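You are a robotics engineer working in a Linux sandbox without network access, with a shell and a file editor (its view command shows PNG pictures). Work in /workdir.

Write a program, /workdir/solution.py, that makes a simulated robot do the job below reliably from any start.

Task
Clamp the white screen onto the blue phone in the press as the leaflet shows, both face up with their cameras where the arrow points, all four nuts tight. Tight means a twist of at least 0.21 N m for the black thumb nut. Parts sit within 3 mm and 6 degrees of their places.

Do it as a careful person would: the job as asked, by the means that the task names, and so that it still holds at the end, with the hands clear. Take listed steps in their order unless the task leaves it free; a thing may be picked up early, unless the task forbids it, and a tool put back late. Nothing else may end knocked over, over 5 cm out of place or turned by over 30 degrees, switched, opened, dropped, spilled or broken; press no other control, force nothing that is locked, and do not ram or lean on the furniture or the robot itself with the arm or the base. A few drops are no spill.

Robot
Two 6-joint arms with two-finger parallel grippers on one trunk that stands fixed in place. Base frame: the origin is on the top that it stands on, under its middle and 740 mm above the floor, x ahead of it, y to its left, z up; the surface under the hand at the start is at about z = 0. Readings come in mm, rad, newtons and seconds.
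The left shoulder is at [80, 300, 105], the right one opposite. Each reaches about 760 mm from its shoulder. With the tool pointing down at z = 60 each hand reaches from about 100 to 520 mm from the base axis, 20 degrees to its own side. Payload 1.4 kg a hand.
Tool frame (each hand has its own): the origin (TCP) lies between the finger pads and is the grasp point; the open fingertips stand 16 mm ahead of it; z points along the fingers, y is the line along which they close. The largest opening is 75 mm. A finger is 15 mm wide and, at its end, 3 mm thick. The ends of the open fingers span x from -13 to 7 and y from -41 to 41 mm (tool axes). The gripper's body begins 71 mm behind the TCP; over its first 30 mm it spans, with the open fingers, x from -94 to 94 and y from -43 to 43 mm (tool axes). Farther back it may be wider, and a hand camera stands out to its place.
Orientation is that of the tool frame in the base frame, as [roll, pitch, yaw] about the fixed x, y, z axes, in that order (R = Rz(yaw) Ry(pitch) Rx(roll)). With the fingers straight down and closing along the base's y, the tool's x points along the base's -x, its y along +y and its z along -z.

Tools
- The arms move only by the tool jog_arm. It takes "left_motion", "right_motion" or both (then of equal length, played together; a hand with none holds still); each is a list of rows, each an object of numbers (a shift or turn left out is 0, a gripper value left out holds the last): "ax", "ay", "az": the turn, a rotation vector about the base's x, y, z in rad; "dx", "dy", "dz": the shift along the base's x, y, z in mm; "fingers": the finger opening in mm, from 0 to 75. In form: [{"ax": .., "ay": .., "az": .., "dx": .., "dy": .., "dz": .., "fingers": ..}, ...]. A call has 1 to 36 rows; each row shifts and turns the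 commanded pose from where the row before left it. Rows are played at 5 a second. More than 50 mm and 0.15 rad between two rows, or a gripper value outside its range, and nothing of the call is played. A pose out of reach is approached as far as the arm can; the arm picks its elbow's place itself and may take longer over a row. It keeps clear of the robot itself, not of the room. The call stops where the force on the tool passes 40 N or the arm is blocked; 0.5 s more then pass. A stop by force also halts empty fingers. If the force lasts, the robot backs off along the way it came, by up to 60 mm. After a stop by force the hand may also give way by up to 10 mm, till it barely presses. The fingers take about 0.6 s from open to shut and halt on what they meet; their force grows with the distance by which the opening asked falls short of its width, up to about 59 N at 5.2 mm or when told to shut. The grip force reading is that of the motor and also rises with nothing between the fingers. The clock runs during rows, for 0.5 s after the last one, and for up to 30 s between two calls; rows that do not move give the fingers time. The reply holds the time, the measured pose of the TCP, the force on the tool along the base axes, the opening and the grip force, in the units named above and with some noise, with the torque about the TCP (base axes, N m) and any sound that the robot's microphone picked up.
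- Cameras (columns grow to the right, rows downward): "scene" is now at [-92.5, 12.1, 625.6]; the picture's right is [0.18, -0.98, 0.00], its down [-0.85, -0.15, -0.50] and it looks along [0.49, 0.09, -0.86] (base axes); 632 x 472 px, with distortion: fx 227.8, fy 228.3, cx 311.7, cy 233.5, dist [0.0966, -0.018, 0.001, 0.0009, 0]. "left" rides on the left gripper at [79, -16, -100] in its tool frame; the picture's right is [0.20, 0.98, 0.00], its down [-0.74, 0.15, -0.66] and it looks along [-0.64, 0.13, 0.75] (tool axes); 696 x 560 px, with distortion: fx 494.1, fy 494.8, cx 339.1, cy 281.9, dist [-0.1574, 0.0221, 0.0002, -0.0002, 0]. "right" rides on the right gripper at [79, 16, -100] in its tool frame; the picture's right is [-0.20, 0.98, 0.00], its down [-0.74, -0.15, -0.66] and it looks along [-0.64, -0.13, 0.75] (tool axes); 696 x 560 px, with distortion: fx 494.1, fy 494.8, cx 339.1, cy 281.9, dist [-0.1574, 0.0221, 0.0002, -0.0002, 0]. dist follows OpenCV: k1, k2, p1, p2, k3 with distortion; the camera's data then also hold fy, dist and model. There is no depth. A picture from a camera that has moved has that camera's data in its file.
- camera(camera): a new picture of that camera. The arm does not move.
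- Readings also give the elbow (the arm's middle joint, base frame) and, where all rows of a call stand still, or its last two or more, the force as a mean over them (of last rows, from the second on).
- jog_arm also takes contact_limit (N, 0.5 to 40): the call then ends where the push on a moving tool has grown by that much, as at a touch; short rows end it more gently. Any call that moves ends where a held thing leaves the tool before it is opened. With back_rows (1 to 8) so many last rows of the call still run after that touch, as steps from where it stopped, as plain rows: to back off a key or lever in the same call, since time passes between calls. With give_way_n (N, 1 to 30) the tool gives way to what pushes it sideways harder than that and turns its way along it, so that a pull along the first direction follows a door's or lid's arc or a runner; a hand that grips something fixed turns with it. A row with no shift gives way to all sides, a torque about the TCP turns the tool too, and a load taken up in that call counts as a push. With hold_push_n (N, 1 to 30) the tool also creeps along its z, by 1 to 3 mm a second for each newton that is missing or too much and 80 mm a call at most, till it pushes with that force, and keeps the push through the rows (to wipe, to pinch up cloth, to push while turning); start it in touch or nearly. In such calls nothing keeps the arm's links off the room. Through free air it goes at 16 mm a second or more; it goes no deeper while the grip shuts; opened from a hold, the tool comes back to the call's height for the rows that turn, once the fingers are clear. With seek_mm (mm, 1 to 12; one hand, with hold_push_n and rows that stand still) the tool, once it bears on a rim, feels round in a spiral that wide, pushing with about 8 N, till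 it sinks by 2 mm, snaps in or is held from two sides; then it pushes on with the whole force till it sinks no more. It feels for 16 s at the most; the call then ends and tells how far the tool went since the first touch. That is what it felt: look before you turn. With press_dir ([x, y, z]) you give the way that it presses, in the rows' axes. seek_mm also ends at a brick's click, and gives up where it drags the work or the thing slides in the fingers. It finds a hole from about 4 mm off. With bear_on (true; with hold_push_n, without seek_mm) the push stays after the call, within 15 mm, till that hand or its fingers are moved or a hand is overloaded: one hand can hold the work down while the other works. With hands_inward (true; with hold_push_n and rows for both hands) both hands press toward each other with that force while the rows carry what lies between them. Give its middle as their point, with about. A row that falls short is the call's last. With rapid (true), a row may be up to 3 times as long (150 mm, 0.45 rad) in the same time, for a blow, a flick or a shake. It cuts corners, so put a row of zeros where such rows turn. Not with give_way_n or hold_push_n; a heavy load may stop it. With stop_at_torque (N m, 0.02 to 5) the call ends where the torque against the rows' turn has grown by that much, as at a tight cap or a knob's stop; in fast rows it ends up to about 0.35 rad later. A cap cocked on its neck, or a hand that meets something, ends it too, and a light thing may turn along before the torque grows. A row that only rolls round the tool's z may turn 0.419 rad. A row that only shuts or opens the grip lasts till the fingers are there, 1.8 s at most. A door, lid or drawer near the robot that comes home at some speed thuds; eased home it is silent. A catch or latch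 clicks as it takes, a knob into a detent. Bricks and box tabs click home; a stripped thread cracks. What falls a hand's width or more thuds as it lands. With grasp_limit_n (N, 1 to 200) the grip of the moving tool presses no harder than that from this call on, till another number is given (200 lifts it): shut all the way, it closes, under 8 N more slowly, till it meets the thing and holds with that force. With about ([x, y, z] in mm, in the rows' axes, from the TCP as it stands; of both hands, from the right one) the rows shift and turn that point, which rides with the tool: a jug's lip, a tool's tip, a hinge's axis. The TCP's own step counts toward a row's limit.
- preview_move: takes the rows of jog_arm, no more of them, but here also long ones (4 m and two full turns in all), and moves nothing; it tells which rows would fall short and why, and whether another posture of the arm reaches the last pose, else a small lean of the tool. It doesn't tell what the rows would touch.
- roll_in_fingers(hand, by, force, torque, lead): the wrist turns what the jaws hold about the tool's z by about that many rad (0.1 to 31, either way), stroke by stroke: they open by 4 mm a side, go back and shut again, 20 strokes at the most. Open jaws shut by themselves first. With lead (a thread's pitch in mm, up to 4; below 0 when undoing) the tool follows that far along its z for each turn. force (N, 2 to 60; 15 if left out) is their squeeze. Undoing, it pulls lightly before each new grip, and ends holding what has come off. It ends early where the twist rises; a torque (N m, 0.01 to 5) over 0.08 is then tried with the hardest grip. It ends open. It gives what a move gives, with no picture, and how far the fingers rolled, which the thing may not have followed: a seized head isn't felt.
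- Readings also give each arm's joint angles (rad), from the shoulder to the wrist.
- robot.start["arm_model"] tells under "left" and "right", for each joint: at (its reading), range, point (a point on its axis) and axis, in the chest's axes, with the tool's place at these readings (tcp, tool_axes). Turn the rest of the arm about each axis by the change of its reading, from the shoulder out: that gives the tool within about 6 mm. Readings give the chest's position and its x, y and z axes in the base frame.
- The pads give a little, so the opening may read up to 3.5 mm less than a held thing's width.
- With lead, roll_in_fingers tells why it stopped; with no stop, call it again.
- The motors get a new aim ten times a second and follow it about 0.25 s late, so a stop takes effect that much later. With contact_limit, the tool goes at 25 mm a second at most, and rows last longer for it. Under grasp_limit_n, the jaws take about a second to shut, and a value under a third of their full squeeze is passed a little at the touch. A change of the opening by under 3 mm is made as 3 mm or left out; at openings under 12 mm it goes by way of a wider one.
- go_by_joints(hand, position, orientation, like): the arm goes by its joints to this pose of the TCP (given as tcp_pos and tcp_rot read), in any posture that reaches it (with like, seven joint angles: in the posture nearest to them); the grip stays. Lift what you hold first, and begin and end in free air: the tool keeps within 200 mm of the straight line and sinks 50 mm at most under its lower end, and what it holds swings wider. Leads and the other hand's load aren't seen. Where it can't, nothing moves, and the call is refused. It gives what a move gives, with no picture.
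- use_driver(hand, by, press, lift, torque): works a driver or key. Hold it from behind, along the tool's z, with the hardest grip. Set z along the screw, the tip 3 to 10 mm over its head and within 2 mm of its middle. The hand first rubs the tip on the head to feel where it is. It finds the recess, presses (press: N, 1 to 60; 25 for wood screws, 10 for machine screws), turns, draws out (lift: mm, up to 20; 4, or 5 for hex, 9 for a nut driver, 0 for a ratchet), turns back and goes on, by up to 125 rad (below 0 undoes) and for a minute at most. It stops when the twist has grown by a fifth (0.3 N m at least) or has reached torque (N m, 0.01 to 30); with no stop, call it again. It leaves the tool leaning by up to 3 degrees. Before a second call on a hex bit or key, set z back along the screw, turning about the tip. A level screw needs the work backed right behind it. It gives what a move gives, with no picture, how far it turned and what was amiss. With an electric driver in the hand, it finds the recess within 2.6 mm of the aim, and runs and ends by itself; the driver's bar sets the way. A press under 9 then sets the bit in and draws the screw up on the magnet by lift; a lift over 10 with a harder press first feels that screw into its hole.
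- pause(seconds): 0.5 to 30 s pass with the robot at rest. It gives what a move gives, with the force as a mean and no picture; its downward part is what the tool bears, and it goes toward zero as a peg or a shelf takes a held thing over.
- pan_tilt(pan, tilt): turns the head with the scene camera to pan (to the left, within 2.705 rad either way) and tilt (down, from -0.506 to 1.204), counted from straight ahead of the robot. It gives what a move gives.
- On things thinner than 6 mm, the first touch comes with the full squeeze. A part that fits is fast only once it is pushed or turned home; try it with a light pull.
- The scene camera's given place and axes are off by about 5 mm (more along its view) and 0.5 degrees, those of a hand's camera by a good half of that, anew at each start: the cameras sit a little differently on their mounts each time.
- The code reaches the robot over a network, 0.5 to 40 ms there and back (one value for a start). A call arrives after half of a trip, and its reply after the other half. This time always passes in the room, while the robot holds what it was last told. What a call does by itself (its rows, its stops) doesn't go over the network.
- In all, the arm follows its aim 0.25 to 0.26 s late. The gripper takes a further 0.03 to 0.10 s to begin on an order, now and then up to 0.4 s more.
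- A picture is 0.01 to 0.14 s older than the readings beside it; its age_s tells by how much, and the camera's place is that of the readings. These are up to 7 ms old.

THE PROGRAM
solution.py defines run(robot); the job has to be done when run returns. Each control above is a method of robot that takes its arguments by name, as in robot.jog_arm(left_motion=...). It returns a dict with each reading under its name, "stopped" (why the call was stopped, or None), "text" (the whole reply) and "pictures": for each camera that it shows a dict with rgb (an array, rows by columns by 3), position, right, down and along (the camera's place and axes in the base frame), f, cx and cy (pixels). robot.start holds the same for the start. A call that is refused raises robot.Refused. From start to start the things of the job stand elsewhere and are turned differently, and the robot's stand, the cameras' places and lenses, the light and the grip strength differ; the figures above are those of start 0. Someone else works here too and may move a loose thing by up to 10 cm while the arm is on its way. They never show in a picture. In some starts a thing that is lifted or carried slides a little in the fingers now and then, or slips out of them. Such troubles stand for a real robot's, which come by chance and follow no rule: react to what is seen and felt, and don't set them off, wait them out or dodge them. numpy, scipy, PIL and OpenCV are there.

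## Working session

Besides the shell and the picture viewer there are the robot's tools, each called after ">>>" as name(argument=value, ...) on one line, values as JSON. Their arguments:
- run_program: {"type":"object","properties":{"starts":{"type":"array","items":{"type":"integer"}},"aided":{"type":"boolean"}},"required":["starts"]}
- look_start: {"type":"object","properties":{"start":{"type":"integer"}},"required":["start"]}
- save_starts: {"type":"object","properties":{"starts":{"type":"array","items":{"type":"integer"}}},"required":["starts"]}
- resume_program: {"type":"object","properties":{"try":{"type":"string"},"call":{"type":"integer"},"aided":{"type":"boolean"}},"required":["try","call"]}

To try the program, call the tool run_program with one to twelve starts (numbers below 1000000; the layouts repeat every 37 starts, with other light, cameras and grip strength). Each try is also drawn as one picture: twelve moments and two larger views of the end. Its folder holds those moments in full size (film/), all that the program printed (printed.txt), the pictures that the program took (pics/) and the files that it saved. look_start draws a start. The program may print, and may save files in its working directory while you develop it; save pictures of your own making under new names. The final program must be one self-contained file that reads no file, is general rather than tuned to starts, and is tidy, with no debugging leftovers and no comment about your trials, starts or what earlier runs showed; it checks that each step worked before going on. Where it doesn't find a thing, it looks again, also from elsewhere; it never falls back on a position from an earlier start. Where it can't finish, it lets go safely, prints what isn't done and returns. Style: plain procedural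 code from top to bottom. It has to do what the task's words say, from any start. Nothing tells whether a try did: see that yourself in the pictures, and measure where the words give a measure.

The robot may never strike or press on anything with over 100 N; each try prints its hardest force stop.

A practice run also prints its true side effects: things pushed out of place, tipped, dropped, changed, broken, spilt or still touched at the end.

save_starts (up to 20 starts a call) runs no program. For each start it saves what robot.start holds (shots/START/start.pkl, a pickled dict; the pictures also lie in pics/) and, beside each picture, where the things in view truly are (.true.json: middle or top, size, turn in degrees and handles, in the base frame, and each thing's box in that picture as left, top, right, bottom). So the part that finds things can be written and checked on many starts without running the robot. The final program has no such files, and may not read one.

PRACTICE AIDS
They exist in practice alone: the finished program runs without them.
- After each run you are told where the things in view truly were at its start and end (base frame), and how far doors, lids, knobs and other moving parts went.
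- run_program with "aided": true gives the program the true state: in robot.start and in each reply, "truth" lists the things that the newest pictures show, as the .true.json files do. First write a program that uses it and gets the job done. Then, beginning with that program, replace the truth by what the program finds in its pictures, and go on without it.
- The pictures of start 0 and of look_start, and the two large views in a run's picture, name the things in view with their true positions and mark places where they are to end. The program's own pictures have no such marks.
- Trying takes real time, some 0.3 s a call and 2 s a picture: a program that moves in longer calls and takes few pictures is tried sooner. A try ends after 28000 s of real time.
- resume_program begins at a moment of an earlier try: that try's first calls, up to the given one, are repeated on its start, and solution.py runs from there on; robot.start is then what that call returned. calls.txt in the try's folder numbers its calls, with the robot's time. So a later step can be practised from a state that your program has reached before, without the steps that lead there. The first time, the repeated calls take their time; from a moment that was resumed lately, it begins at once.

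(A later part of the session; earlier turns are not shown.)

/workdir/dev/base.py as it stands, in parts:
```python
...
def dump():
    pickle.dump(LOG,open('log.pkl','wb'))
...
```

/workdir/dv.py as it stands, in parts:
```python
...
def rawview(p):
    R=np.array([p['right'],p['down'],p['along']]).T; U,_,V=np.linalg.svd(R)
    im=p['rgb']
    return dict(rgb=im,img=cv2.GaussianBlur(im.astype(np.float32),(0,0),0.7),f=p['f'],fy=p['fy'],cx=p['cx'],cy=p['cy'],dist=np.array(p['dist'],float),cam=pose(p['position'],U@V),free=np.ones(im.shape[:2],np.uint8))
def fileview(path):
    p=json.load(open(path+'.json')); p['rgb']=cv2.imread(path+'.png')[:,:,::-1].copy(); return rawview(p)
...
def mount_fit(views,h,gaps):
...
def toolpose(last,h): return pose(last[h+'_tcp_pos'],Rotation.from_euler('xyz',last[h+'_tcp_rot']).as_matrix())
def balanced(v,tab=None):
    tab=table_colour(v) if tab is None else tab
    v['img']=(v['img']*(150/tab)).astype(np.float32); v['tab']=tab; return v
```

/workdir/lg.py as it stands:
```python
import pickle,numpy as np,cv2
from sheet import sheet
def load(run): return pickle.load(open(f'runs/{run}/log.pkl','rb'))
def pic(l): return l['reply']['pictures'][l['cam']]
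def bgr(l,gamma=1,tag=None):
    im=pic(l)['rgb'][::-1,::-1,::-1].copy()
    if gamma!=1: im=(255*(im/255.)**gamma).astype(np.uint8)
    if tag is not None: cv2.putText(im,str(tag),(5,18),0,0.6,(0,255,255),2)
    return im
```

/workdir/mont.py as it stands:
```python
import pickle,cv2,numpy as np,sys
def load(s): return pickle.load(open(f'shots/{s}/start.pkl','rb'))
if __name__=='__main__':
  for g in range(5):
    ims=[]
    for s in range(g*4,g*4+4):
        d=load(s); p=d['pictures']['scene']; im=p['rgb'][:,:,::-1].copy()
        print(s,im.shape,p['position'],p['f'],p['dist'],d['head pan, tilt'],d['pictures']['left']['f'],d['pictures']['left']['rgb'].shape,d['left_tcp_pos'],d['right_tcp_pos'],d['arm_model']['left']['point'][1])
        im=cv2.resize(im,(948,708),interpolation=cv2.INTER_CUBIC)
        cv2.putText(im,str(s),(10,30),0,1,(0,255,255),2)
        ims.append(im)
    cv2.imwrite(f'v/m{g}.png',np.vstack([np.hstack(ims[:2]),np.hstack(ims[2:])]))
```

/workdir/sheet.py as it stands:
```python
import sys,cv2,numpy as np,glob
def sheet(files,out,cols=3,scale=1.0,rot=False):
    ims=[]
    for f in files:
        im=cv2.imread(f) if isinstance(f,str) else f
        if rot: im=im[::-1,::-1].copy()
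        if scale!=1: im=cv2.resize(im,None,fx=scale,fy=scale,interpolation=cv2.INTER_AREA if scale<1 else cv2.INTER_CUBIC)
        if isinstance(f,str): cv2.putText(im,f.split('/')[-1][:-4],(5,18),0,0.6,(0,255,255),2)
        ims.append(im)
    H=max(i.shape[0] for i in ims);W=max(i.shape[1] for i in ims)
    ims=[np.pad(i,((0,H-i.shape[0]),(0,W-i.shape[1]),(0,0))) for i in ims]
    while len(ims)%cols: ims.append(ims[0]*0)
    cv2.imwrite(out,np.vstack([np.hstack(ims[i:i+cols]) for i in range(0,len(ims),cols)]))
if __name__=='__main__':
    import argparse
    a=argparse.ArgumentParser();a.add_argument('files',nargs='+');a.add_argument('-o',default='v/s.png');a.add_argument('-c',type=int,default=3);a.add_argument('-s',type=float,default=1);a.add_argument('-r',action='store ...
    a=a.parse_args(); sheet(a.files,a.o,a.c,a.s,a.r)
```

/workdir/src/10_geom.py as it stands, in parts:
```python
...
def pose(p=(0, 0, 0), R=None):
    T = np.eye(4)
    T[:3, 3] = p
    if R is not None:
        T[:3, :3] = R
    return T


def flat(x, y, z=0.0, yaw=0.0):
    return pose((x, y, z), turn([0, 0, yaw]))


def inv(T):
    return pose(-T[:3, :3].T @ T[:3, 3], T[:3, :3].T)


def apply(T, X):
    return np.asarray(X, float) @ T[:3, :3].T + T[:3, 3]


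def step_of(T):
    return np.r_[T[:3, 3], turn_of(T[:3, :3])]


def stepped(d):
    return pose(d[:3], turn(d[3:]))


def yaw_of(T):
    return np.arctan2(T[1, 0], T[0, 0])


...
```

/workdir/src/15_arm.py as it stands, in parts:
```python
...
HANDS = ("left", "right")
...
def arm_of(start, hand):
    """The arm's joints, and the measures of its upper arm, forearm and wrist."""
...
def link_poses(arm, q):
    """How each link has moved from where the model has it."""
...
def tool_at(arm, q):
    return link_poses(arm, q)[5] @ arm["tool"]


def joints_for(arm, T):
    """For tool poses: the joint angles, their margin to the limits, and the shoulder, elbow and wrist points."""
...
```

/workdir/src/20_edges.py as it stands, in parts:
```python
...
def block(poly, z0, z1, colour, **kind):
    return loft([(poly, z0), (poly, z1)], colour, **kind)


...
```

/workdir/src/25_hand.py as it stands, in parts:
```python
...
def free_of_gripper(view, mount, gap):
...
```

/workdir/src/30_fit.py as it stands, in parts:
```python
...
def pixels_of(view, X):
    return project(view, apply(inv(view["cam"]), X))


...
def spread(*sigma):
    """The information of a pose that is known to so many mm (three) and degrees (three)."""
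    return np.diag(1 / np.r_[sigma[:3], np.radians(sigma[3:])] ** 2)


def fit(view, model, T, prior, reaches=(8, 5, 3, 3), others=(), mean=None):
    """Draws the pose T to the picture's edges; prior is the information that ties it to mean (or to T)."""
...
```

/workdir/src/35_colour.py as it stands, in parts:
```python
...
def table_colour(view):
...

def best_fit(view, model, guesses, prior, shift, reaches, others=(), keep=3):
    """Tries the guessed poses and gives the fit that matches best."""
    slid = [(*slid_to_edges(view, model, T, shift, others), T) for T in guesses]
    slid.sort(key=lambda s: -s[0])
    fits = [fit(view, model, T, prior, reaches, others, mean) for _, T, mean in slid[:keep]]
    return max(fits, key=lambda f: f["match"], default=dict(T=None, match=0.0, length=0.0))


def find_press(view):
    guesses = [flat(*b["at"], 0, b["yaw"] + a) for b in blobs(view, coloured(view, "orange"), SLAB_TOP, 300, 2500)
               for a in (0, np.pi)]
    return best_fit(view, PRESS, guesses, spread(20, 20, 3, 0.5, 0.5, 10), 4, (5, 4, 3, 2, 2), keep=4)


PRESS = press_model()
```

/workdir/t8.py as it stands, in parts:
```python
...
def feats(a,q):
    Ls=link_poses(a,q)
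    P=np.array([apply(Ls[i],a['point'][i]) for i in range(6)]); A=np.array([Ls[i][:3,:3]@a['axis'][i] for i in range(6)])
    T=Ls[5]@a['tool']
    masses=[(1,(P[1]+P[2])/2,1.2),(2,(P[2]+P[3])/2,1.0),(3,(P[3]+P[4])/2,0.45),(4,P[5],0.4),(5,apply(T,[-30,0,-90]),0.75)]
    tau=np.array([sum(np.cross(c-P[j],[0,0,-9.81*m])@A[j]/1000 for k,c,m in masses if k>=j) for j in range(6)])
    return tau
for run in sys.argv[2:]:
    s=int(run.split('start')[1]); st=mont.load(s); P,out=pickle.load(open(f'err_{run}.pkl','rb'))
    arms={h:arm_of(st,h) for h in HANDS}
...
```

```bash
cd /workdir; head -42 runs/010_start1/printed.txt
```

```text
wait [-0.02 -0.08  0.28 -0.32 -0.3  -0.11]
wait [-0.01 -0.07  0.24 -0.29 -0.3  -0.1 ]
wait [-0.02 -0.05  0.21 -0.28 -0.3  -0.11]
wait [-0.02 -0.05  0.21 -0.28 -0.3  -0.11]
0.00 [-0.01 -0.03  0.18 -0.28 -0.3  -0.1 ] [-1.2, 2.0, 0.3]
0.15 [ 0.2  -0.14  0.99 -0.44 -0.07 -0.12] [2.5, -1.8, 1.2]
0.30 [ 0.28  0.13  0.52 -0.04  0.09  0.3 ] [-0.8, 0.8, 1.0]
0.45 [0.27 0.41 0.42 0.25 0.2  0.23] [-2.2, 1.9, 0.1]
0.60 [0.38 0.48 0.7  0.32 0.15 0.28] [-0.6, -0.1, 1.3]
0.75 [0.9  0.61 0.68 0.64 0.71 0.51] [-0.3, 1.2, 0.9]
0.90 [0.88 0.79 0.86 0.82 0.65 0.77] [1.8, 0.1, 0.1]
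1.05 [1.03 0.86 1.38 0.86 0.68 0.8 ] [-2.5, 3.4, -1.4]
1.20 [1.25 0.91 1.9  0.82 0.99 1.19] [-3.3, 3.2, -1.0]
1.35 [1.36 0.83 2.14 0.77 1.07 1.24] [1.0, -0.8, 0.8]
1.50 [1.52 1.34 1.67 1.37 1.22 1.27] [-4.4, 4.8, -0.9]
1.35 [1.29 1.34 1.25 1.55 1.14 1.16] [-1.9, 3.0, -1.8]
1.20 [1.34 1.24 1.27 1.42 1.23 1.22] [2.8, -1.7, 0.3]
1.05 [1.12 0.99 1.44 1.04 1.19 1.18] [-0.2, 0.0, -1.6]
0.90 [1.04 1.02 1.2  1.05 1.15 1.22] [0.2, -0.8, -0.3]
0.75 [0.8  0.61 1.04 0.81 0.89 1.1 ] [2.3, -2.4, 0.1]
0.60 [0.63 0.56 0.79 0.76 0.8  1.1 ] [2.0, -3.3, 0.6]
0.45 [0.48 0.58 0.21 0.79 0.6  0.79] [2.4, -2.3, 1.5]
0.30 [0.39 0.37 0.39 0.33 0.5  0.7 ] [3.2, -2.8, 0.5]
0.15 [0.18 0.06 0.41 0.09 0.3  0.38] [-1.6, 1.5, -2.0]
0.00 [0.03 0.04 0.01 0.14 0.14 0.23] [-1.1, 0.8, -2.4]
-0.15 [-0.25 -0.02 -0.04 -0.13 -0.02 -0.06] [4.8, -5.2, 0.8]
-0.30 [-0.25 -0.13 -0.19 -0.28 -0.1  -0.06] [-1.5, 0.8, -2.0]
-0.45 [-0.24 -0.38 -0.43 -0.27 -0.21 -0.05] [-1.9, 1.1, -1.3]
-0.60 [-0.42 -0.64 -0.22 -0.75 -0.29 -0.06] [-1.1, 0.4, -1.4]
-0.75 [-0.64 -0.82 -0.41 -0.89 -0.65 -0.45] [2.4, -3.5, 0.6]
-0.90 [-0.66 -0.92 -0.55 -1.05 -0.55 -0.36] [3.5, -2.1, 1.1]
-1.05 [-0.93 -1.07 -0.91 -1.05 -0.91 -0.75] [-0.8, 0.8, -0.4]
-1.20 [-1.12 -1.01 -1.25 -1.07 -1.04 -0.77] [-1.9, -0.1, -0.3]
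-1.35 [-1.22 -1.32 -1.12 -1.21 -1.11 -1.05] [1.4, -1.2, 0.2]
-1.50 [-1.3  -1.29 -1.54 -1.18 -1.1  -1.14] [1.4, -1.3, -1.1]
-1.35 [-1.41 -1.53 -1.01 -1.52 -1.21 -1.19] [4.3, -2.6, 1.3]
-1.20 [-1.3  -1.34 -1.34 -1.02 -1.22 -1.02] [-3.3, 2.8, -0.8]
-1.05 [-1.04 -0.99 -1.43 -0.8  -1.1  -1.09] [-2.5, 2.3, -1.3]
-0.90 [-0.95 -0.96 -0.91 -0.83 -1.06 -1.06] [-2.5, 2.4, -1.2]
-0.75 [-0.8  -1.05 -0.11 -1.11 -1.04 -1.01] [4.0, -2.0, 1.7]
-0.60 [-0.61 -0.94 -0.32 -0.81 -0.86 -0.65] [0.7, -0.5, 1.0]
-0.45 [-0.61 -0.73 -0.24 -0.67 -0.85 -0.65] [-0.9, 0.1, 0.7]
```

```bash
cd /workdir; cat > t10.py <<'E'
from dv import *
import mont
from scipy.optimize import least_squares
exec(open('t8.py').read().split('for run in')[0])
runs=['009_start%d'%k for k in range(4)]; D=[]
for run in runs:
    s=int(run.split('start')[1]); st=mont.load(s); P,out=pickle.load(open(f'err_{run}.pkl','rb'))
    arms={h:arm_of(st,h) for h in HANDS}; pq=np.zeros(6)
    for o in out:
        o['tau']=feats(arms[o['h']],o['q']); o['dir']=np.sign(o['q']-pq); pq=o['q']
        o['sg']=np.array([1,1,1,1,1,1.])
    D.append((P,arms,[o for o in out if o['match']>0.78 and o['name']=='p']))
def lin(a,q,T):
    Ls=link_poses(a,q); P=np.array([apply(Ls[i],a['point'][i]) for i in range(6)]); A=np.array([Ls[i][:3,:3]@a['axis'][i] for i in range(6)])
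    return np.r_[(np.cross(A,T[:3,3]-P)@T[:3,:3]).T,(A@T[:3,:3]).T]
mode=sys.argv[1]; e=1e-4
G=np.r_[[0.5]*6,[0.3 if 'l' in mode else e]*6,[2]*3,[0.3]*3,[0.01 if 'k' in mode else e],[0.3 if 'g' in mode else e]*6]
per=np.r_[10,10,3,([3]*6+[0.4]*3+[0.05]*3+[3 if 'b' in mode else e]*3+[0.5 if 'b' in mode else e]*3+[1 if 'c' in mode else e]*6)*2]
sig=np.r_[G,np.tile(per,4)]; ng=len(G); npr=len(per)
def res1(g,x,d,show=False):
    P,arms,out=d; PP=flat(P[0,3]+x[0],P[1,3]+x[1],0,yaw_of(P)+np.radians(x[2])); r=[]
    for o in out:
        k=HANDS.index(o['h']); y=x[3+24*k:27+24*k]; a=arms[o['h']]
        dq=np.radians(y[:6]+g[:6]*o['tau']+g[6:12]*o['dir']+g[19:25]*np.tanh(o['tau']/0.1)+y[18:24]*(o['q']-[0,.8,1.2,1,1.57,0]))
        mir=np.array([1,1,1,1,1,1]) if k==0 else np.array([-1,1,1,1,-1,-1])
        T=stepped(np.r_[y[12:15],np.radians(y[15:18])])@tool_at(a,o['q']+dq)@inv(tool_at(a,o['q']))@o['T']
        M=o['M']@stepped(np.r_[y[6:9],np.radians(y[9:12])]+mir*np.r_[g[12:15],np.radians(g[15:18])])
        seen=o['seen'].copy(); seen[:3,3]*=1+g[18]
        Tm=PP@inv(seen)@inv(M); dd=step_of(inv(T)@Tm); r.append(np.r_[dd[:3]/0.5,np.degrees(dd[3:])/0.13])
    return np.array(r)
x=np.zeros(len(sig))
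for it in range(5):
    Js=[];rs=[]
    for k,d in enumerate(D):
        sl=slice(ng+npr*k,ng+npr*(k+1)); r=res1(x[:ng],x[sl],d).ravel(); J=np.zeros((len(r),len(x)))
        for j in list(range(ng))+list(range(sl.start,sl.stop)):
            if sig[j]<=e: continue
            y=x.copy(); y[j]+=1e-3*sig[j]; J[:,j]=(res1(y[:ng],y[sl],d).ravel()-r)/(1e-3*sig[j])
        Js.append(J); rs.append(r)
    J=np.vstack(Js); r=np.concatenate(rs); w=1/np.sqrt(1+(r/2)**2)
    H=J.T@(J*w[:,None])+np.diag(1/sig**2); x-=np.linalg.solve(H,J.T@(w*r)+x/sig**2)
print(mode,'rms',r.reshape(-1,6).std(0)*[.5,.5,.5,.13,.13,.13],'cost',(r**2).sum())
print('sag',x[:6],'lash',x[6:12],'mount',x[12:18],'scale %.4f'%x[18],'glash',x[19:25])
for k in range(4):
    y=x[ng+npr*k:ng+npr*(k+1)]; print(y[:3]); print('  ',y[3:27]); print('  ',y[27:])
E
for m in l lkg lkgb lkgc; do python3 t10.py $m; done
```

```text
l rms [0.68 0.57 0.78 0.17 0.12 0.15] cost 1503.9463245342563
sag [ 0.    0.04  0.38  0.    0.28 -0.22] lash [-0.06 -0.03 -0.02 -0.01 -0.01 -0.05] mount [ 0.01  1.03 -1.84 -0.01 -0.01 -0.02] scale 0.0000 glash [0. 0. 0. 0. 0. 0.]
[0.03 1.24 0.64]
   [-0.48  0.23 -2.28  0.37  0.69  1.69  0.23  0.05  0.16 -0.01 -0.   -0.02  0.    0.    0.    0.    0.    0.    0.    0.    0.    0.    0.    0.  ]
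   [ 1.42  0.53 -2.39 -1.07  3.35  0.52  0.12  0.1  -0.02 -0.01  0.01  0.01  0.    0.    0.    0.    0.    0.    0.    0.    0.    0.    0.    0.  ]
[16.75  9.6   0.81]
   [-1.68  0.06 -1.73 -1.64  0.43  0.36 -0.14  0.14 -0.36  0.01 -0.02 -0.01  0.    0.    0.    0.    0.    0.    0.    0.    0.    0.    0.    0.  ]
   [ 1.71  0.   -2.39 -5.31  0.77  1.23  0.05  0.06  0.2  -0.02 -0.02 -0.02  0.    0.    0.    0.    0.    0.    0.    0.    0.    0.    0.    0.  ]
[10.42  8.46 -0.98]
   [-0.22 -0.11 -2.15 -3.24 -0.11 -0.65  0.15 -0.03 -0.07  0.03  0.04  0.02  0.    0.    0.    0.    0.    0.    0.    0.    0.    0.    0.    0.  ]
   [-0.67  0.41 -2.58 -2.56 -1.66 -3.33 -0.01 -0.17  0.06 -0.04  0.03  0.03  0.    0.    0.    0.    0.    0.    0.    0.    0.    0.    0.    0.  ]
[ -3.32 -11.45  -2.2 ]
   [ 1.09 -0.03 -1.79 -1.32  0.05  0.56  0.08  0.12 -0.16  0.03  0.02  0.02  0.    0.    0.    0.    0.    0.    0.    0.    0.    0.    0.    0.  ]
   [-1.93  0.13 -1.45  2.34 -0.59 -3.64  0.16 -0.22  0.13  0.02  0.01  0.    0.    0.    0.    0.    0.    0.    0.    0.    0.    0.    0.    0.  ]
lkg rms [0.64 0.56 0.77 0.17 0.13 0.15] cost 1464.9099431701707
sag [ 0.    0.03  0.36  0.02 -0.27  0.01] lash [-0.06 -0.03 -0.02 -0.02 -0.01 -0.05] mount [ 0.    0.85 -0.95  0.   -0.01 -0.02] scale -0.0036 glash [ 0.    0.01 -0.14  0.    0.14 -0.06]
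[-0.21  1.28  0.63]
   [-0.45  0.2  -1.94  0.33  0.71  1.7   0.19  0.06  0.15 -0.01 -0.01 -0.02  0.    0.    0.    0.    0.    0.    0.    0.    0.    0.    0.    0.  ]
   [ 1.46  0.52 -2.08 -1.11  3.36  0.56  0.11  0.1  -0.04 -0.01  0.01  0.01  0.    0.    0.    0.    0.    0.    0.    0.    0.    0.    0.    0.  ]
[16.46  9.44  0.79]
   [-1.63  0.07 -1.42 -1.67  0.42  0.38 -0.17  0.19 -0.29  0.   -0.02 -0.01  0.    0.    0.    0.    0.    0.    0.    0.    0.    0.    0.    0.  ]
   [ 1.72 -0.07 -2.03 -5.35  0.78  1.26  0.04  0.04  0.24 -0.01 -0.03 -0.02  0.    0.    0.    0.    0.    0.    0.    0.    0.    0.    0.    0.  ]
[10.2   8.39 -0.98]
   [-0.19 -0.13 -1.82 -3.3  -0.1  -0.63  0.15 -0.03 -0.12  0.03  0.03  0.02  0.    0.    0.    0.    0.    0.    0.    0.    0.    0.    0.    0.  ]
   [-0.65  0.39 -2.25 -2.59 -1.66 -3.31 -0.03 -0.21  0.08 -0.04  0.03  0.02  0.    0.    0.    0.    0.    0.    0.    0.    0.    0.    0.    0.  ]
[ -3.53 -11.4   -2.2 ]
   [ 1.12 -0.05 -1.47 -1.36  0.06  0.57  0.09  0.11 -0.17  0.02  0.02  0.01  0.    0.    0.    0.    0.    0.    0.    0.    0.    0.    0.    0.  ]
   [-1.9   0.13 -1.16  2.31 -0.58 -3.6   0.14 -0.22  0.11  0.02  0.01  0.    0.    0.    0.    0.    0.    0.    0.    0.    0.    0.    0.    0.  ]
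lkgb rms [0.43 0.41 0.51 0.13 0.11 0.1 ] cost 753.9776568641837
sag [ 0.    0.03  0.02  0.15  0.27 -0.02] lash [-0.08 -0.02 -0.01 -0.01 -0.03 -0.05] mount [ 0.22  1.05 -0.8   0.02 -0.01 -0.05] scale -0.0043 glash [ 0.    0.03  0.01  0.09  0.1  -0.1 ]
[-4.01  0.11  0.32]
   [-0.23  0.37 -0.51  0.84  0.29  1.72  0.14  0.4   0.01 -0.02 -0.   -0.01  0.34 -0.31 -4.19 -0.01 -0.63 -0.05  0.    0.    0.    0.    0.    0.  ]
   [ 0.97  0.86  0.26 -1.36  2.35  0.61  0.13  0.02 -0.06 -0.01  0.   -0.    0.02  0.3  -2.2  -0.04 -1.32  0.03  0.    0.    0.    0.    0.    0.  ]
[11.86  8.93  0.85]
   [-1.6   0.5   0.68 -1.81 -0.31  0.69  0.05  0.16 -0.16  0.02 -0.01 -0.01  0.39 -0.38 -1.68 -0.07 -1.15 -0.02  0.    0.    0.    0.    0.    0.  ]
   [ 1.81 -0.28  0.19 -5.67  0.41  1.2   0.16 -0.09  0.01 -0.01 -0.02 -0.02 -1.46 -0.42 -0.96 -0.23 -0.32 -0.17  0.    0.    0.    0.    0.    0.  ]
[ 5.59  8.56 -1.15]
   [ 0.18  0.17  0.05 -3.35 -0.57 -0.4   0.19  0.07  0.06  0.02  0.03  0.02 -0.09  1.89 -1.84  0.07 -0.7   0.07  0.    0.    0.    0.    0.    0.  ]
   [-0.51  0.5  -0.26 -2.98 -2.51 -2.97  0.06 -0.48  0.14 -0.03  0.03  0.03 -0.41 -2.66 -2.64 -0.55 -0.77 -0.15  0.    0.    0.    0.    0.    0.  ]
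[-8.28 -9.81 -2.03]
   [ 1.23  0.26  0.38 -1.4  -0.63  0.88  0.11  0.19 -0.    0.03  0.02  0.01 -0.53  2.41 -2.75  0.16 -0.91  0.12  0.    0.    0.    0.    0.    0.  ]
   [-1.6   0.77  0.47  2.46 -1.4  -3.32  0.12 -0.23 -0.03  0.    0.01  0.    1.28 -1.53 -3.49 -0.05 -1.19  0.09  0.    0.    0.    0.    0.    0.  ]
lkgc rms [0.6  0.59 0.75 0.16 0.11 0.12] cost 1284.546097772949
sag [0.   0.06 0.27 0.31 0.18 0.01] lash [-0.07 -0.03 -0.03 -0.03 -0.02 -0.03] mount [ 0.02  0.29 -0.94  0.02  0.01  0.01] scale -0.0008 glash [ 0.   -0.01 -0.13 -0.05  0.12 -0.03]
[0.17 2.66 0.78]
   [-1.07 -0.05 -1.68  0.39  0.69  1.68  0.2   0.09  0.22 -0.01 -0.   -0.01  0.    0.    0.    0.    0.    0.    0.55  0.17  0.39  0.62  0.4  -0.07]
   [ 1.24  0.37 -2.3  -0.86  3.34  0.49  0.12  0.09 -0.08 -0.01  0.01  0.    0.    0.    0.    0.    0.    0.    0.32 -0.48  0.32  0.08  0.68  0.01]
[16.76 10.11  0.87]
   [-2.21 -0.27 -1.05 -1.63  0.42  0.42 -0.18  0.12 -0.24  0.01 -0.02 -0.01  0.    0.    0.    0.    0.    0.    0.52  0.06  0.3   0.4   0.47 -0.05]
   [ 1.82 -0.15 -2.03 -5.19  0.76  1.24  0.02  0.09  0.15 -0.01 -0.02 -0.02  0.    0.    0.    0.    0.    0.   -0.08 -0.07  0.23  0.16  0.04 -0.02]
[ 9.64  9.65 -0.85]
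   [-0.78 -0.52 -1.29 -3.24 -0.1  -0.4   0.18 -0.13 -0.01  0.02  0.05  0.03  0.    0.    0.    0.    0.    0.    0.68  0.21  0.21  0.35  0.42 -0.22]
   [-0.5   0.15 -2.1  -2.36 -1.66 -3.27  0.01 -0.1  -0.01 -0.03  0.04  0.03  0.    0.    0.    0.    0.    0.    0.02 -0.25 -0.06 -0.14  0.08 -0.  ]
[-3.52 -9.48 -1.97]
   [ 0.38 -0.53 -0.85 -1.28  0.06  0.75  0.12 -0.07 -0.05  0.03  0.02  0.01  0.    0.    0.    0.    0.    0.    0.67  0.18  0.14  0.23  0.35 -0.22]
   [-1.84 -0.02 -1.23  2.45 -0.62 -3.64  0.18 -0.07 -0.02  0.    0.01  0.    0.    0.    0.    0.    0.    0.    0.16 -0.4   0.11  0.2   0.62  0.03]
```

```bash
cd /workdir; python3 - <<'E'
from lg import *
L=load('008_start0')
g=lambda n:[l for l in L if l['name']==n]
print([(n,len(g(n))) for n in ('plate','phone','screen','pad','grip')])
sheet([bgr(l,0.8)[200:] for l in g('plate')[:1]+g('plate')[-2:-1]+g('phone')[:1]+g('phone')[3:4]+g('screen')[:1]+g('pad')[:1]],'v/s.png',2)
E
```

```text
[('plate', 5), ('phone', 5), ('screen', 4), ('pad', 3), ('grip', 9)]
```

View /workdir/v/s.png

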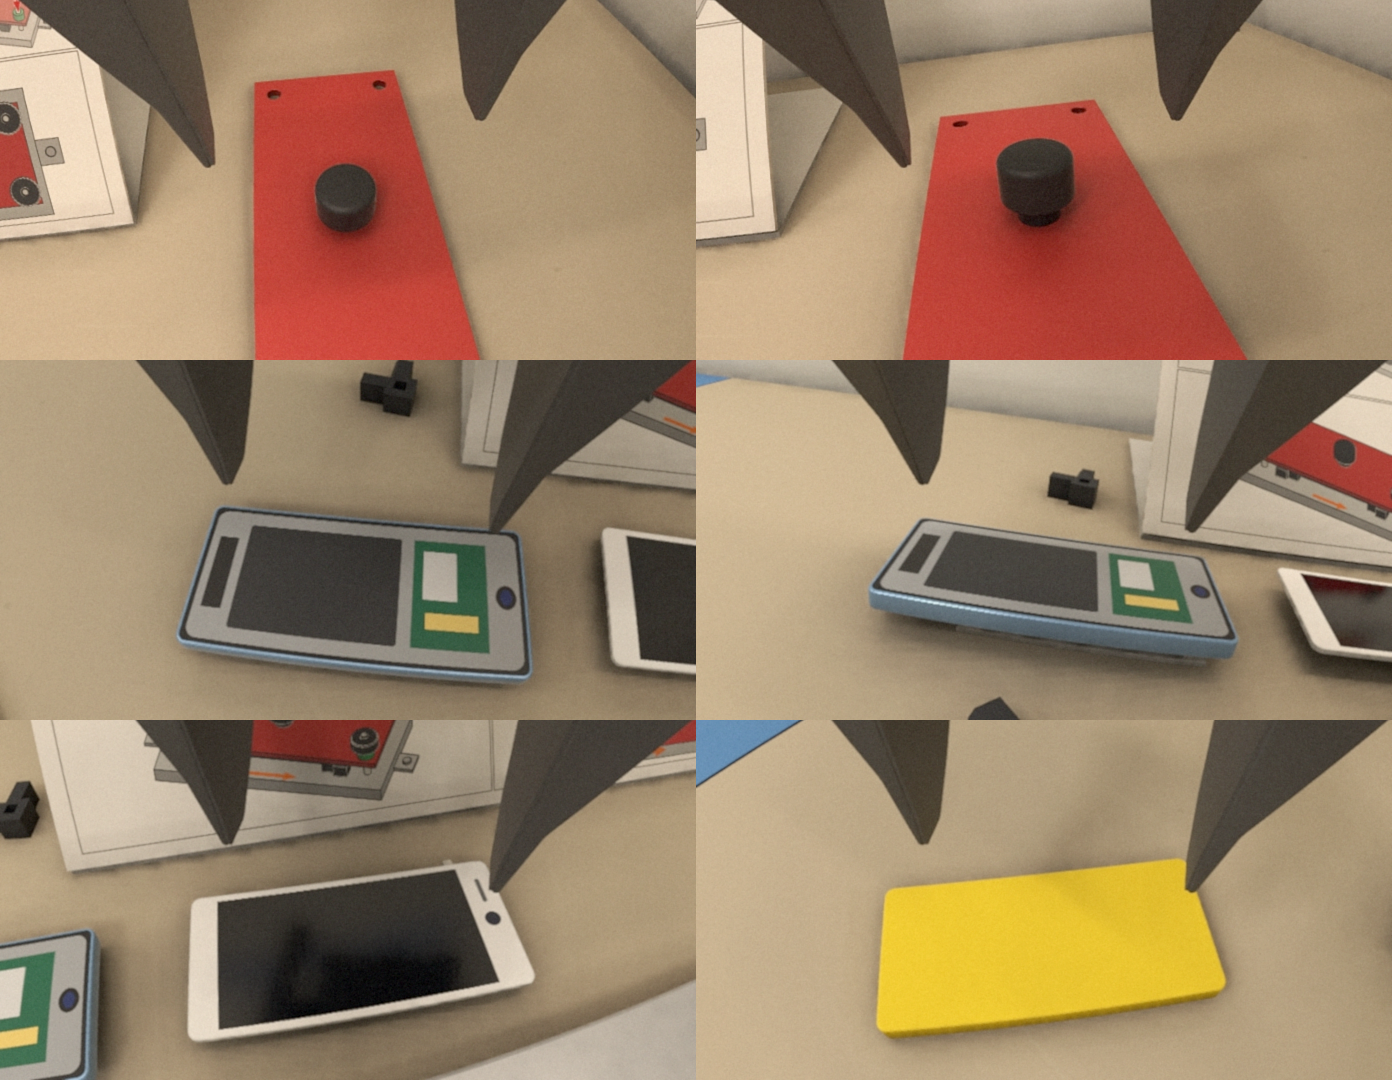

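```bash
cd /workdir; cat > src/40_calib.py <<'E'

# ---------------------------------------------------------------- where the hands truly are
# A Kalman filter learns, from pictures of the press, each arm's joint offsets (6) and the error of its foot (6),
# and the press's place (x, y, yaw). The state of the whole job is kept in S.

S = {}
ERRORS = {"left": slice(0, 12), "right": slice(12, 24)}
ARM_DOUBT = np.r_[np.radians([1.5, 0.6, 0.6, 2.8, 1.6, 2.2]), 2, 2, 2, np.radians([0.4, 0.5, 0.2])]
PLAY = np.r_[0.5, 0.5, 0.5, np.radians([0.14, 0.14, 0.14])]


def begin_filter(press):
    S["state"] = np.r_[np.zeros(24), press[:2, 3], yaw_of(press)]
    S["doubt"] = np.diag(np.r_[ARM_DOUBT, ARM_DOUBT, 7, 7, np.radians(1.2)] ** 2)


def press_pose(state=None):
    x, y, yaw = (S["state"] if state is None else state)[24:]
    return flat(x, y, 0, yaw)


def foot_error(hand, state):
    foot = pose(S["arm"][hand]["point"][0])
    return foot @ stepped(state[ERRORS[hand]][6:]) @ inv(foot)


def with_offsets(arm, T, offsets):
    q = joints_for(arm, T)[0]
    return tool_at(arm, q + offsets) @ inv(tool_at(arm, q)) @ T


def corrected(hand, reading, state=None):
    state = S["state"] if state is None else state
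    return foot_error(hand, state) @ with_offsets(S["arm"][hand], reading, state[ERRORS[hand]][:6])


def as_read(hand, T):
    return with_offsets(S["arm"][hand], inv(foot_error(hand, S["state"])) @ T, -S["state"][ERRORS[hand]][:6])


def carried(T):
    """Takes a small step in one frame to the same step in a frame in which that one has the pose T."""
    R = T[:3, :3]
    return np.block([[R, np.cross(T[:3, 3], R.T).T], [np.zeros((3, 3)), R]])


def seen_doubt(view, T, press=False):
    """How a thing at T would seem to shift with the filter's state, and the covariance that the joints' play adds."""
    hand, columns = view["hand"], []
    tool = corrected(hand, view["reading"])
    for k in range(27):
        state = S["state"] + 1e-4 * (np.arange(27) == k)
        thing = press_pose(state) @ inv(press_pose()) @ T if press else T
        moved = corrected(hand, view["reading"], state) if k // 12 == HANDS.index(hand) else tool
        columns.append(step_of(inv(T) @ tool @ inv(moved) @ thing) / 1e-4)
    G = carried(inv(T) @ tool)
    return np.array(columns).T, G @ np.diag(PLAY ** 2) @ G.T


def learn_from_press(view, others=(), model=None):
    """Finds the press in a hand's picture and improves the filter; gives the fit, in the view's new frame."""
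    P, model = press_pose(), model or PRESS
    H, play = seen_doubt(view, P, True)
    doubt = H @ S["doubt"] @ H.T + play
    distance = np.linalg.norm(view["cam"][:3, 3] - P[:3, 3])
    shift = int(np.clip(3 * np.sqrt(np.trace(doubt[:3, :3])) * view["f"] / distance, 8, 75))
    turns = np.radians([0, -2.5, 2.5, -5, 5]) if shift > 20 else [0]
    reaches = (14, 9, 6, 4, 3, 2, 2) if shift > 20 else (5, 4, 3, 2, 2)
    found = best_fit(view, model, [P @ flat(0, 0, 0, a) for a in turns], np.linalg.inv(doubt), shift, reaches, others,
                     mean=P)
    if found["match"] < 0.55 or found["length"] < 350:
        return None
    noise = play + np.linalg.inv(found["info"] / 4 + spread(30, 30, 30, 10, 10, 10))
    miss, total = step_of(inv(P) @ found["T"]), H @ S["doubt"] @ H.T + noise
    if miss @ np.linalg.solve(total, miss) > 60:
        return None
    gain = S["doubt"] @ H.T @ np.linalg.inv(total)
    S["state"] = S["state"] + gain @ miss
    S["doubt"] = S["doubt"] - gain @ H @ S["doubt"] + np.diag(np.r_[ARM_DOUBT, ARM_DOUBT, 0, 0, 0] / 100) ** 2
    camera = corrected(hand := view["hand"], view["reading"]) @ S["mount"][hand]
    found["T"], view["cam"] = camera @ inv(view["cam"]) @ found["T"], camera
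    return found
E
python3 - <<'E'
import re
s=open('/workdir/src/35_colour.py').read()
s=s.replace("others=(), keep=3):","others=(), keep=3, mean=None):").replace("fits = [fit(view, model, T, prior, reaches, others, mean) for _, T, mean in slid[:keep]]","fits = [fit(view, model, T, prior, reaches, others, guess if mean is None else mean) for _, T, guess in slid[:keep]]")
open('/workdir/src/35_colour.py','w').write(s)
E
cat >> dv.py <<'E'
def setup(s,L=None,M=None):
    import mont
    st=mont.load(s); S['arm']={h:arm_of(st,h) for h in HANDS}
    v=balanced(rawview(st['pictures']['scene'])); begin_filter(find_press(v)['T']); S['tab']={}
    if M is None:
        from lg import pic
        M={}
        for h in HANDS:
            ls=[l for l in L if l['name']=='fing' and l['cam']==h][:5]
            M[h]=mount_fit([rawview(pic(l)) for l in ls],h,[l['last'][h+'_finger_gap'] for l in ls])
    S['mount']=M
def handview(p,h,last=None,gap=75.1):
    v=rawview(p) if isinstance(p,dict) else fileview(p); M=S['mount'][h]
    T=toolpose(last,h) if last else v['cam']@inv(S['given'][h])
    if last: gap=last[h+'_finger_gap']; S.setdefault('given',{})[h]=inv(T)@v['cam']
    v.update(hand=h,reading=T,cam=corrected(h,T)@M); v['free']=free_of_gripper(v,M,gap)
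    if h not in S['tab']: S['tab'][h]=table_colour(v)
    return balanced(v,S['tab'][h])
def topdown(v,T,z,a,b,s=6):
    g=np.stack(np.meshgrid(np.arange(-a,a,1/s),-np.arange(-b,b,1/s)),-1); uv=pixels_of(v,apply(T,np.dstack([g,np.full(g.shape[:2],z)]))).astype(np.float32)
    im=cv2.remap(v['rgb'][:,:,::-1].copy(),uv,None,cv2.INTER_CUBIC)
    for x in range(-int(a//10)*10,int(a),10): cv2.line(im,(int((x+a)*s),0),(int((x+a)*s),8 if x else 20),(0,255,255))
    for y in range(-int(b//10)*10,int(b),10): cv2.line(im,(0,int((b-y)*s)),(8 if y else 20,int((b-y)*s)),(0,255,255))
    return im
E
cat > t11.py <<'E'
from dv import *
from lg import load,pic
for s in range(4):
    L=load('009_start%d'%s); setup(s,L); S0=dict(S)
    ls=[l for l in L if l['name']=='p']; first=[]
    for l in ls[::2]:
        S.update(S0); r=learn_from_press(handview(pic(l),l['cam'],l['last'])); first.append('%.2f'%r['match'] if r else '----')
    print('alone',*first)
    S.update(S0); t=time.time(); seq=[]
    for l in ls:
        v=handview(pic(l),l['cam'],l['last']); c0=v['cam']; P0=press_pose(); r=learn_from_press(v)
        if r:
            d=step_of(inv(P0)@c0@inv(v['cam'])@r['T']); seq.append('%.2f(%.1f %.2f)'%(r['match'],np.linalg.norm(d[:3]),np.degrees(np.linalg.norm(d[3:]))))
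        else: seq.append('----')
    print(*seq,time.time()-t)
    x=S['state']
    for h in HANDS: y=x[ERRORS[h]]; print(np.degrees(y[:6]),y[6:9],np.degrees(y[9:]))
    print(x[24:]); pickle.dump(S,open(f'S{s}.pkl','wb'))
E
python3 t11.py
```

```text
alone 0.92 0.89 0.85 0.84 0.83 0.87 0.85 0.91 0.89 0.89 0.90 0.86 0.89 0.83 0.88 0.90 0.90 0.86 0.94 0.91 0.61 0.90
0.92(6.7 1.86) 0.89(1.6 0.54) 0.89(2.8 0.51) 0.88(1.1 0.20) 0.86(1.4 0.29) 0.90(2.8 0.36) 0.84(1.1 0.17) 0.87(1.8 0.33) 0.83(1.0 0.05) 0.81(0.7 0.19) 0.87(1.1 0.12) 0.87(1.0 0.07) 0.85(1.6 0.18) 0.84(1.2 0.16) 0.91(1.3 0.19) 0.89(1.8 0.25) 0.90(1.0 0.13) 0.91(1.1 0.08) 0.88(1.3 0.13) 0.87(1.3 0.13) 0.90(0.6 0.20) 0.90(1.4 0.16) 0.86(9.4 3.49) 0.89(2.8 0.35) 0.89(1.4 0.16) 0.90(1.1 0.28) 0.83(1.9 0.29) 0.93(1.5 0.24) 0.88(1.1 0.16) 0.79(1.1 0.18) 0.90(0.7 0.10) 0.90(0.6 0.24) 0.90(1.4 0.20) 0.85(1.5 0.21) 0.86(1.2 0.14) 0.84(1.3 0.20) 0.94(1.4 0.25) 0.88(0.7 0.12) 0.91(2.0 0.20) 0.89(0.9 0.24) 0.90(2.2 0.33) 0.78(1.2 0.16) 0.90(1.0 0.06) 0.85(2.3 0.21) 2.8898942470550537
[-0.23  0.29 -0.42  0.66  0.25  1.66] [0.36 0.86 0.28] [ 0.42 -0.22  0.  ]
[ 0.83  0.11  0.41 -1.25  2.29  0.54] [-0.23 -0.83  1.33] [-0.74 -0.78  0.02]
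[326.89  22.06  -1.57]
alone 0.92 0.86 0.86 0.84 0.88 0.82 0.90 0.91 0.90 0.85 0.79 0.88 0.91 0.88 0.91 0.84 0.90 0.88 0.87 0.90 0.90 0.88
0.92(4.5 1.57) 0.91(3.1 0.34) 0.86(1.0 0.09) 0.91(1.0 0.21) 0.87(3.0 0.36) 0.86(1.9 0.16) 0.84(0.6 0.22) 0.84(1.5 0.15) 0.88(1.2 0.15) 0.87(0.8 0.08) 0.82(0.8 0.14) 0.91(1.3 0.16) 0.90(1.5 0.23) 0.89(1.9 0.27) 0.90(1.2 0.11) 0.87(1.7 0.16) 0.89(0.5 0.12) 0.86(1.8 0.22) 0.85(0.8 0.24) 0.89(1.4 0.23) 0.76(0.8 0.17) 0.88(0.9 0.20) 0.88(29.4 5.51) 0.92(2.6 0.29) 0.91(1.5 0.33) 0.87(1.5 0.13) 0.88(2.4 0.13) 0.92(1.3 0.25) 0.91(0.8 0.17) 0.92(1.5 0.32) 0.84(0.8 0.25) 0.88(0.6 0.12) 0.90(0.4 0.26) 0.90(2.5 0.37) 0.88(1.3 0.11) 0.90(1.5 0.22) 0.88(1.1 0.18) 0.96(1.5 0.22) 0.90(0.8 0.19) 0.88(0.4 0.11) 0.90(1.6 0.24) 0.92(0.7 0.26) 0.88(0.5 0.23) 0.84(0.5 0.33) 2.8916497230529785
[-1.54  0.23  0.75 -1.97 -0.44  0.77] [0.82 1.56 2.82] [ 0.62 -0.77  0.03]
[ 1.46 -0.22 -0.34 -5.2   0.42  1.17] [-2.04 -2.23  1.12] [-0.49 -0.03  0.03]
[340.87 -72.68  -1.55]
alone 0.90 0.90 0.87 0.88 0.62 0.89 0.89 0.92 0.91 0.91 0.92 0.88 0.90 0.92 0.88 0.87 0.87 0.91 0.91 0.91 0.90 0.82
0.90(21.8 3.38) 0.91(1.6 0.56) 0.90(1.8 0.20) 0.88(1.3 0.08) 0.87(0.8 0.11) 0.90(1.0 0.22) 0.88(1.2 0.09) ---- 0.83(0.9 0.12) 0.83(1.2 0.17) 0.89(0.7 0.07) 0.88(0.6 0.03) 0.89(1.0 0.10) 0.87(0.6 0.04) 0.93(0.7 0.17) 0.87(1.4 0.18) 0.90(1.1 0.12) 0.91(1.1 0.10) 0.91(1.0 0.11) 0.88(0.9 0.25) 0.92(1.5 0.17) 0.88(1.9 0.25) 0.88(15.4 3.95) 0.90(3.7 0.44) 0.90(1.6 0.35) 0.88(3.7 0.60) 0.93(1.8 0.22) 0.90(1.3 0.22) 0.88(0.5 0.20) 0.90(0.5 0.16) 0.90(1.1 0.36) 0.86(1.3 0.22) 0.87(1.3 0.25) 0.88(1.1 0.11) 0.90(1.0 0.16) 0.93(1.4 0.22) 0.91(1.1 0.31) 0.90(0.5 0.13) 0.90(2.0 0.27) 0.90(0.7 0.14) 0.90(0.6 0.10) 0.91(2.0 0.31) 0.78(1.4 0.16) 0.90(1.6 0.17) 2.8365280628204346
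[ 0.06  0.07 -0.03 -3.21 -0.55 -0.41] [-0.7   3.35  1.49] [ 0.47 -0.37 -0.  ]
[-0.5   0.19 -0.2  -2.79 -2.56 -2.74] [ 0.07 -4.04  2.18] [-0.92 -0.45 -0.01]
[337.1   22.02  -1.57]
alone 0.92 0.94 0.89 0.90 0.82 0.87 0.89 0.92 0.92 0.86 0.92 0.91 0.87 0.89 0.83 0.86 0.85 0.85 0.92 0.87 0.91 0.83
0.92(3.7 1.76) 0.93(2.3 0.33) 0.94(2.5 0.52) 0.90(0.6 0.12) 0.89(1.0 0.17) 0.92(2.9 0.23) 0.90(0.4 0.06) ---- 0.81(1.1 0.03) 0.87(1.2 0.20) 0.86(1.2 0.13) 0.90(1.4 0.19) 0.88(1.2 0.17) 0.81(0.8 0.14) 0.92(1.3 0.29) 0.88(1.7 0.30) 0.92(0.9 0.08) 0.91(1.8 0.16) 0.87(0.6 0.20) 0.89(1.5 0.31) 0.92(0.5 0.07) 0.88(1.8 0.24) 0.91(14.0 4.36) 0.85(2.1 0.24) 0.88(1.1 0.21) 0.86(1.9 0.25) 0.89(1.9 0.33) 0.86(2.1 0.29) 0.83(0.5 0.09) 0.91(1.2 0.18) 0.87(0.5 0.15) 0.90(1.3 0.21) 0.85(0.9 0.14) 0.86(1.5 0.23) 0.85(0.4 0.17) 0.93(0.7 0.16) 0.92(1.3 0.32) 0.87(0.7 0.20) 0.86(2.5 0.30) 0.89(0.7 0.23) 0.91(1.1 0.27) 0.92(1.8 0.31) 0.75(1.2 0.11) 0.89(0.7 0.18) 2.8879878520965576
[ 1.06  0.17  0.46 -1.42 -0.57  0.9 ] [-1.09  3.74  1.93] [ 0.52 -0.58 -0.02]
[-1.51  0.29  0.3   2.78 -1.43 -3.32] [ 1.59 -2.9  -0.84] [-0.54 -0.63 -0.03]
[320.66 -33.22  -1.59]
```

```bash
cd /workdir; cat > t12.py <<'E'
from dv import *
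from lg import load,pic
S.update(pickle.load(open('S0.pkl','rb'))); L=load('008_start0')
g=lambda n:[handview(pic(l),l['cam'],l['last']) for l in L if l['name']==n]
r=np.radians
ims=[topdown(g('phone')[0],flat(436,255,0,r(-89)),19,70,38),topdown(g('screen')[0],flat(440,94,0,r(-95)),13,70,38),topdown(g('pad')[0],flat(320,432,0,r(-42)),10,70,38),topdown(g('plate')[3],flat(476,-317,0,r(-5)),5,125,62,3.3)]
sheet(ims,'v/s.png',2)
E
python3 t12.py
```

```text
(no output)
```

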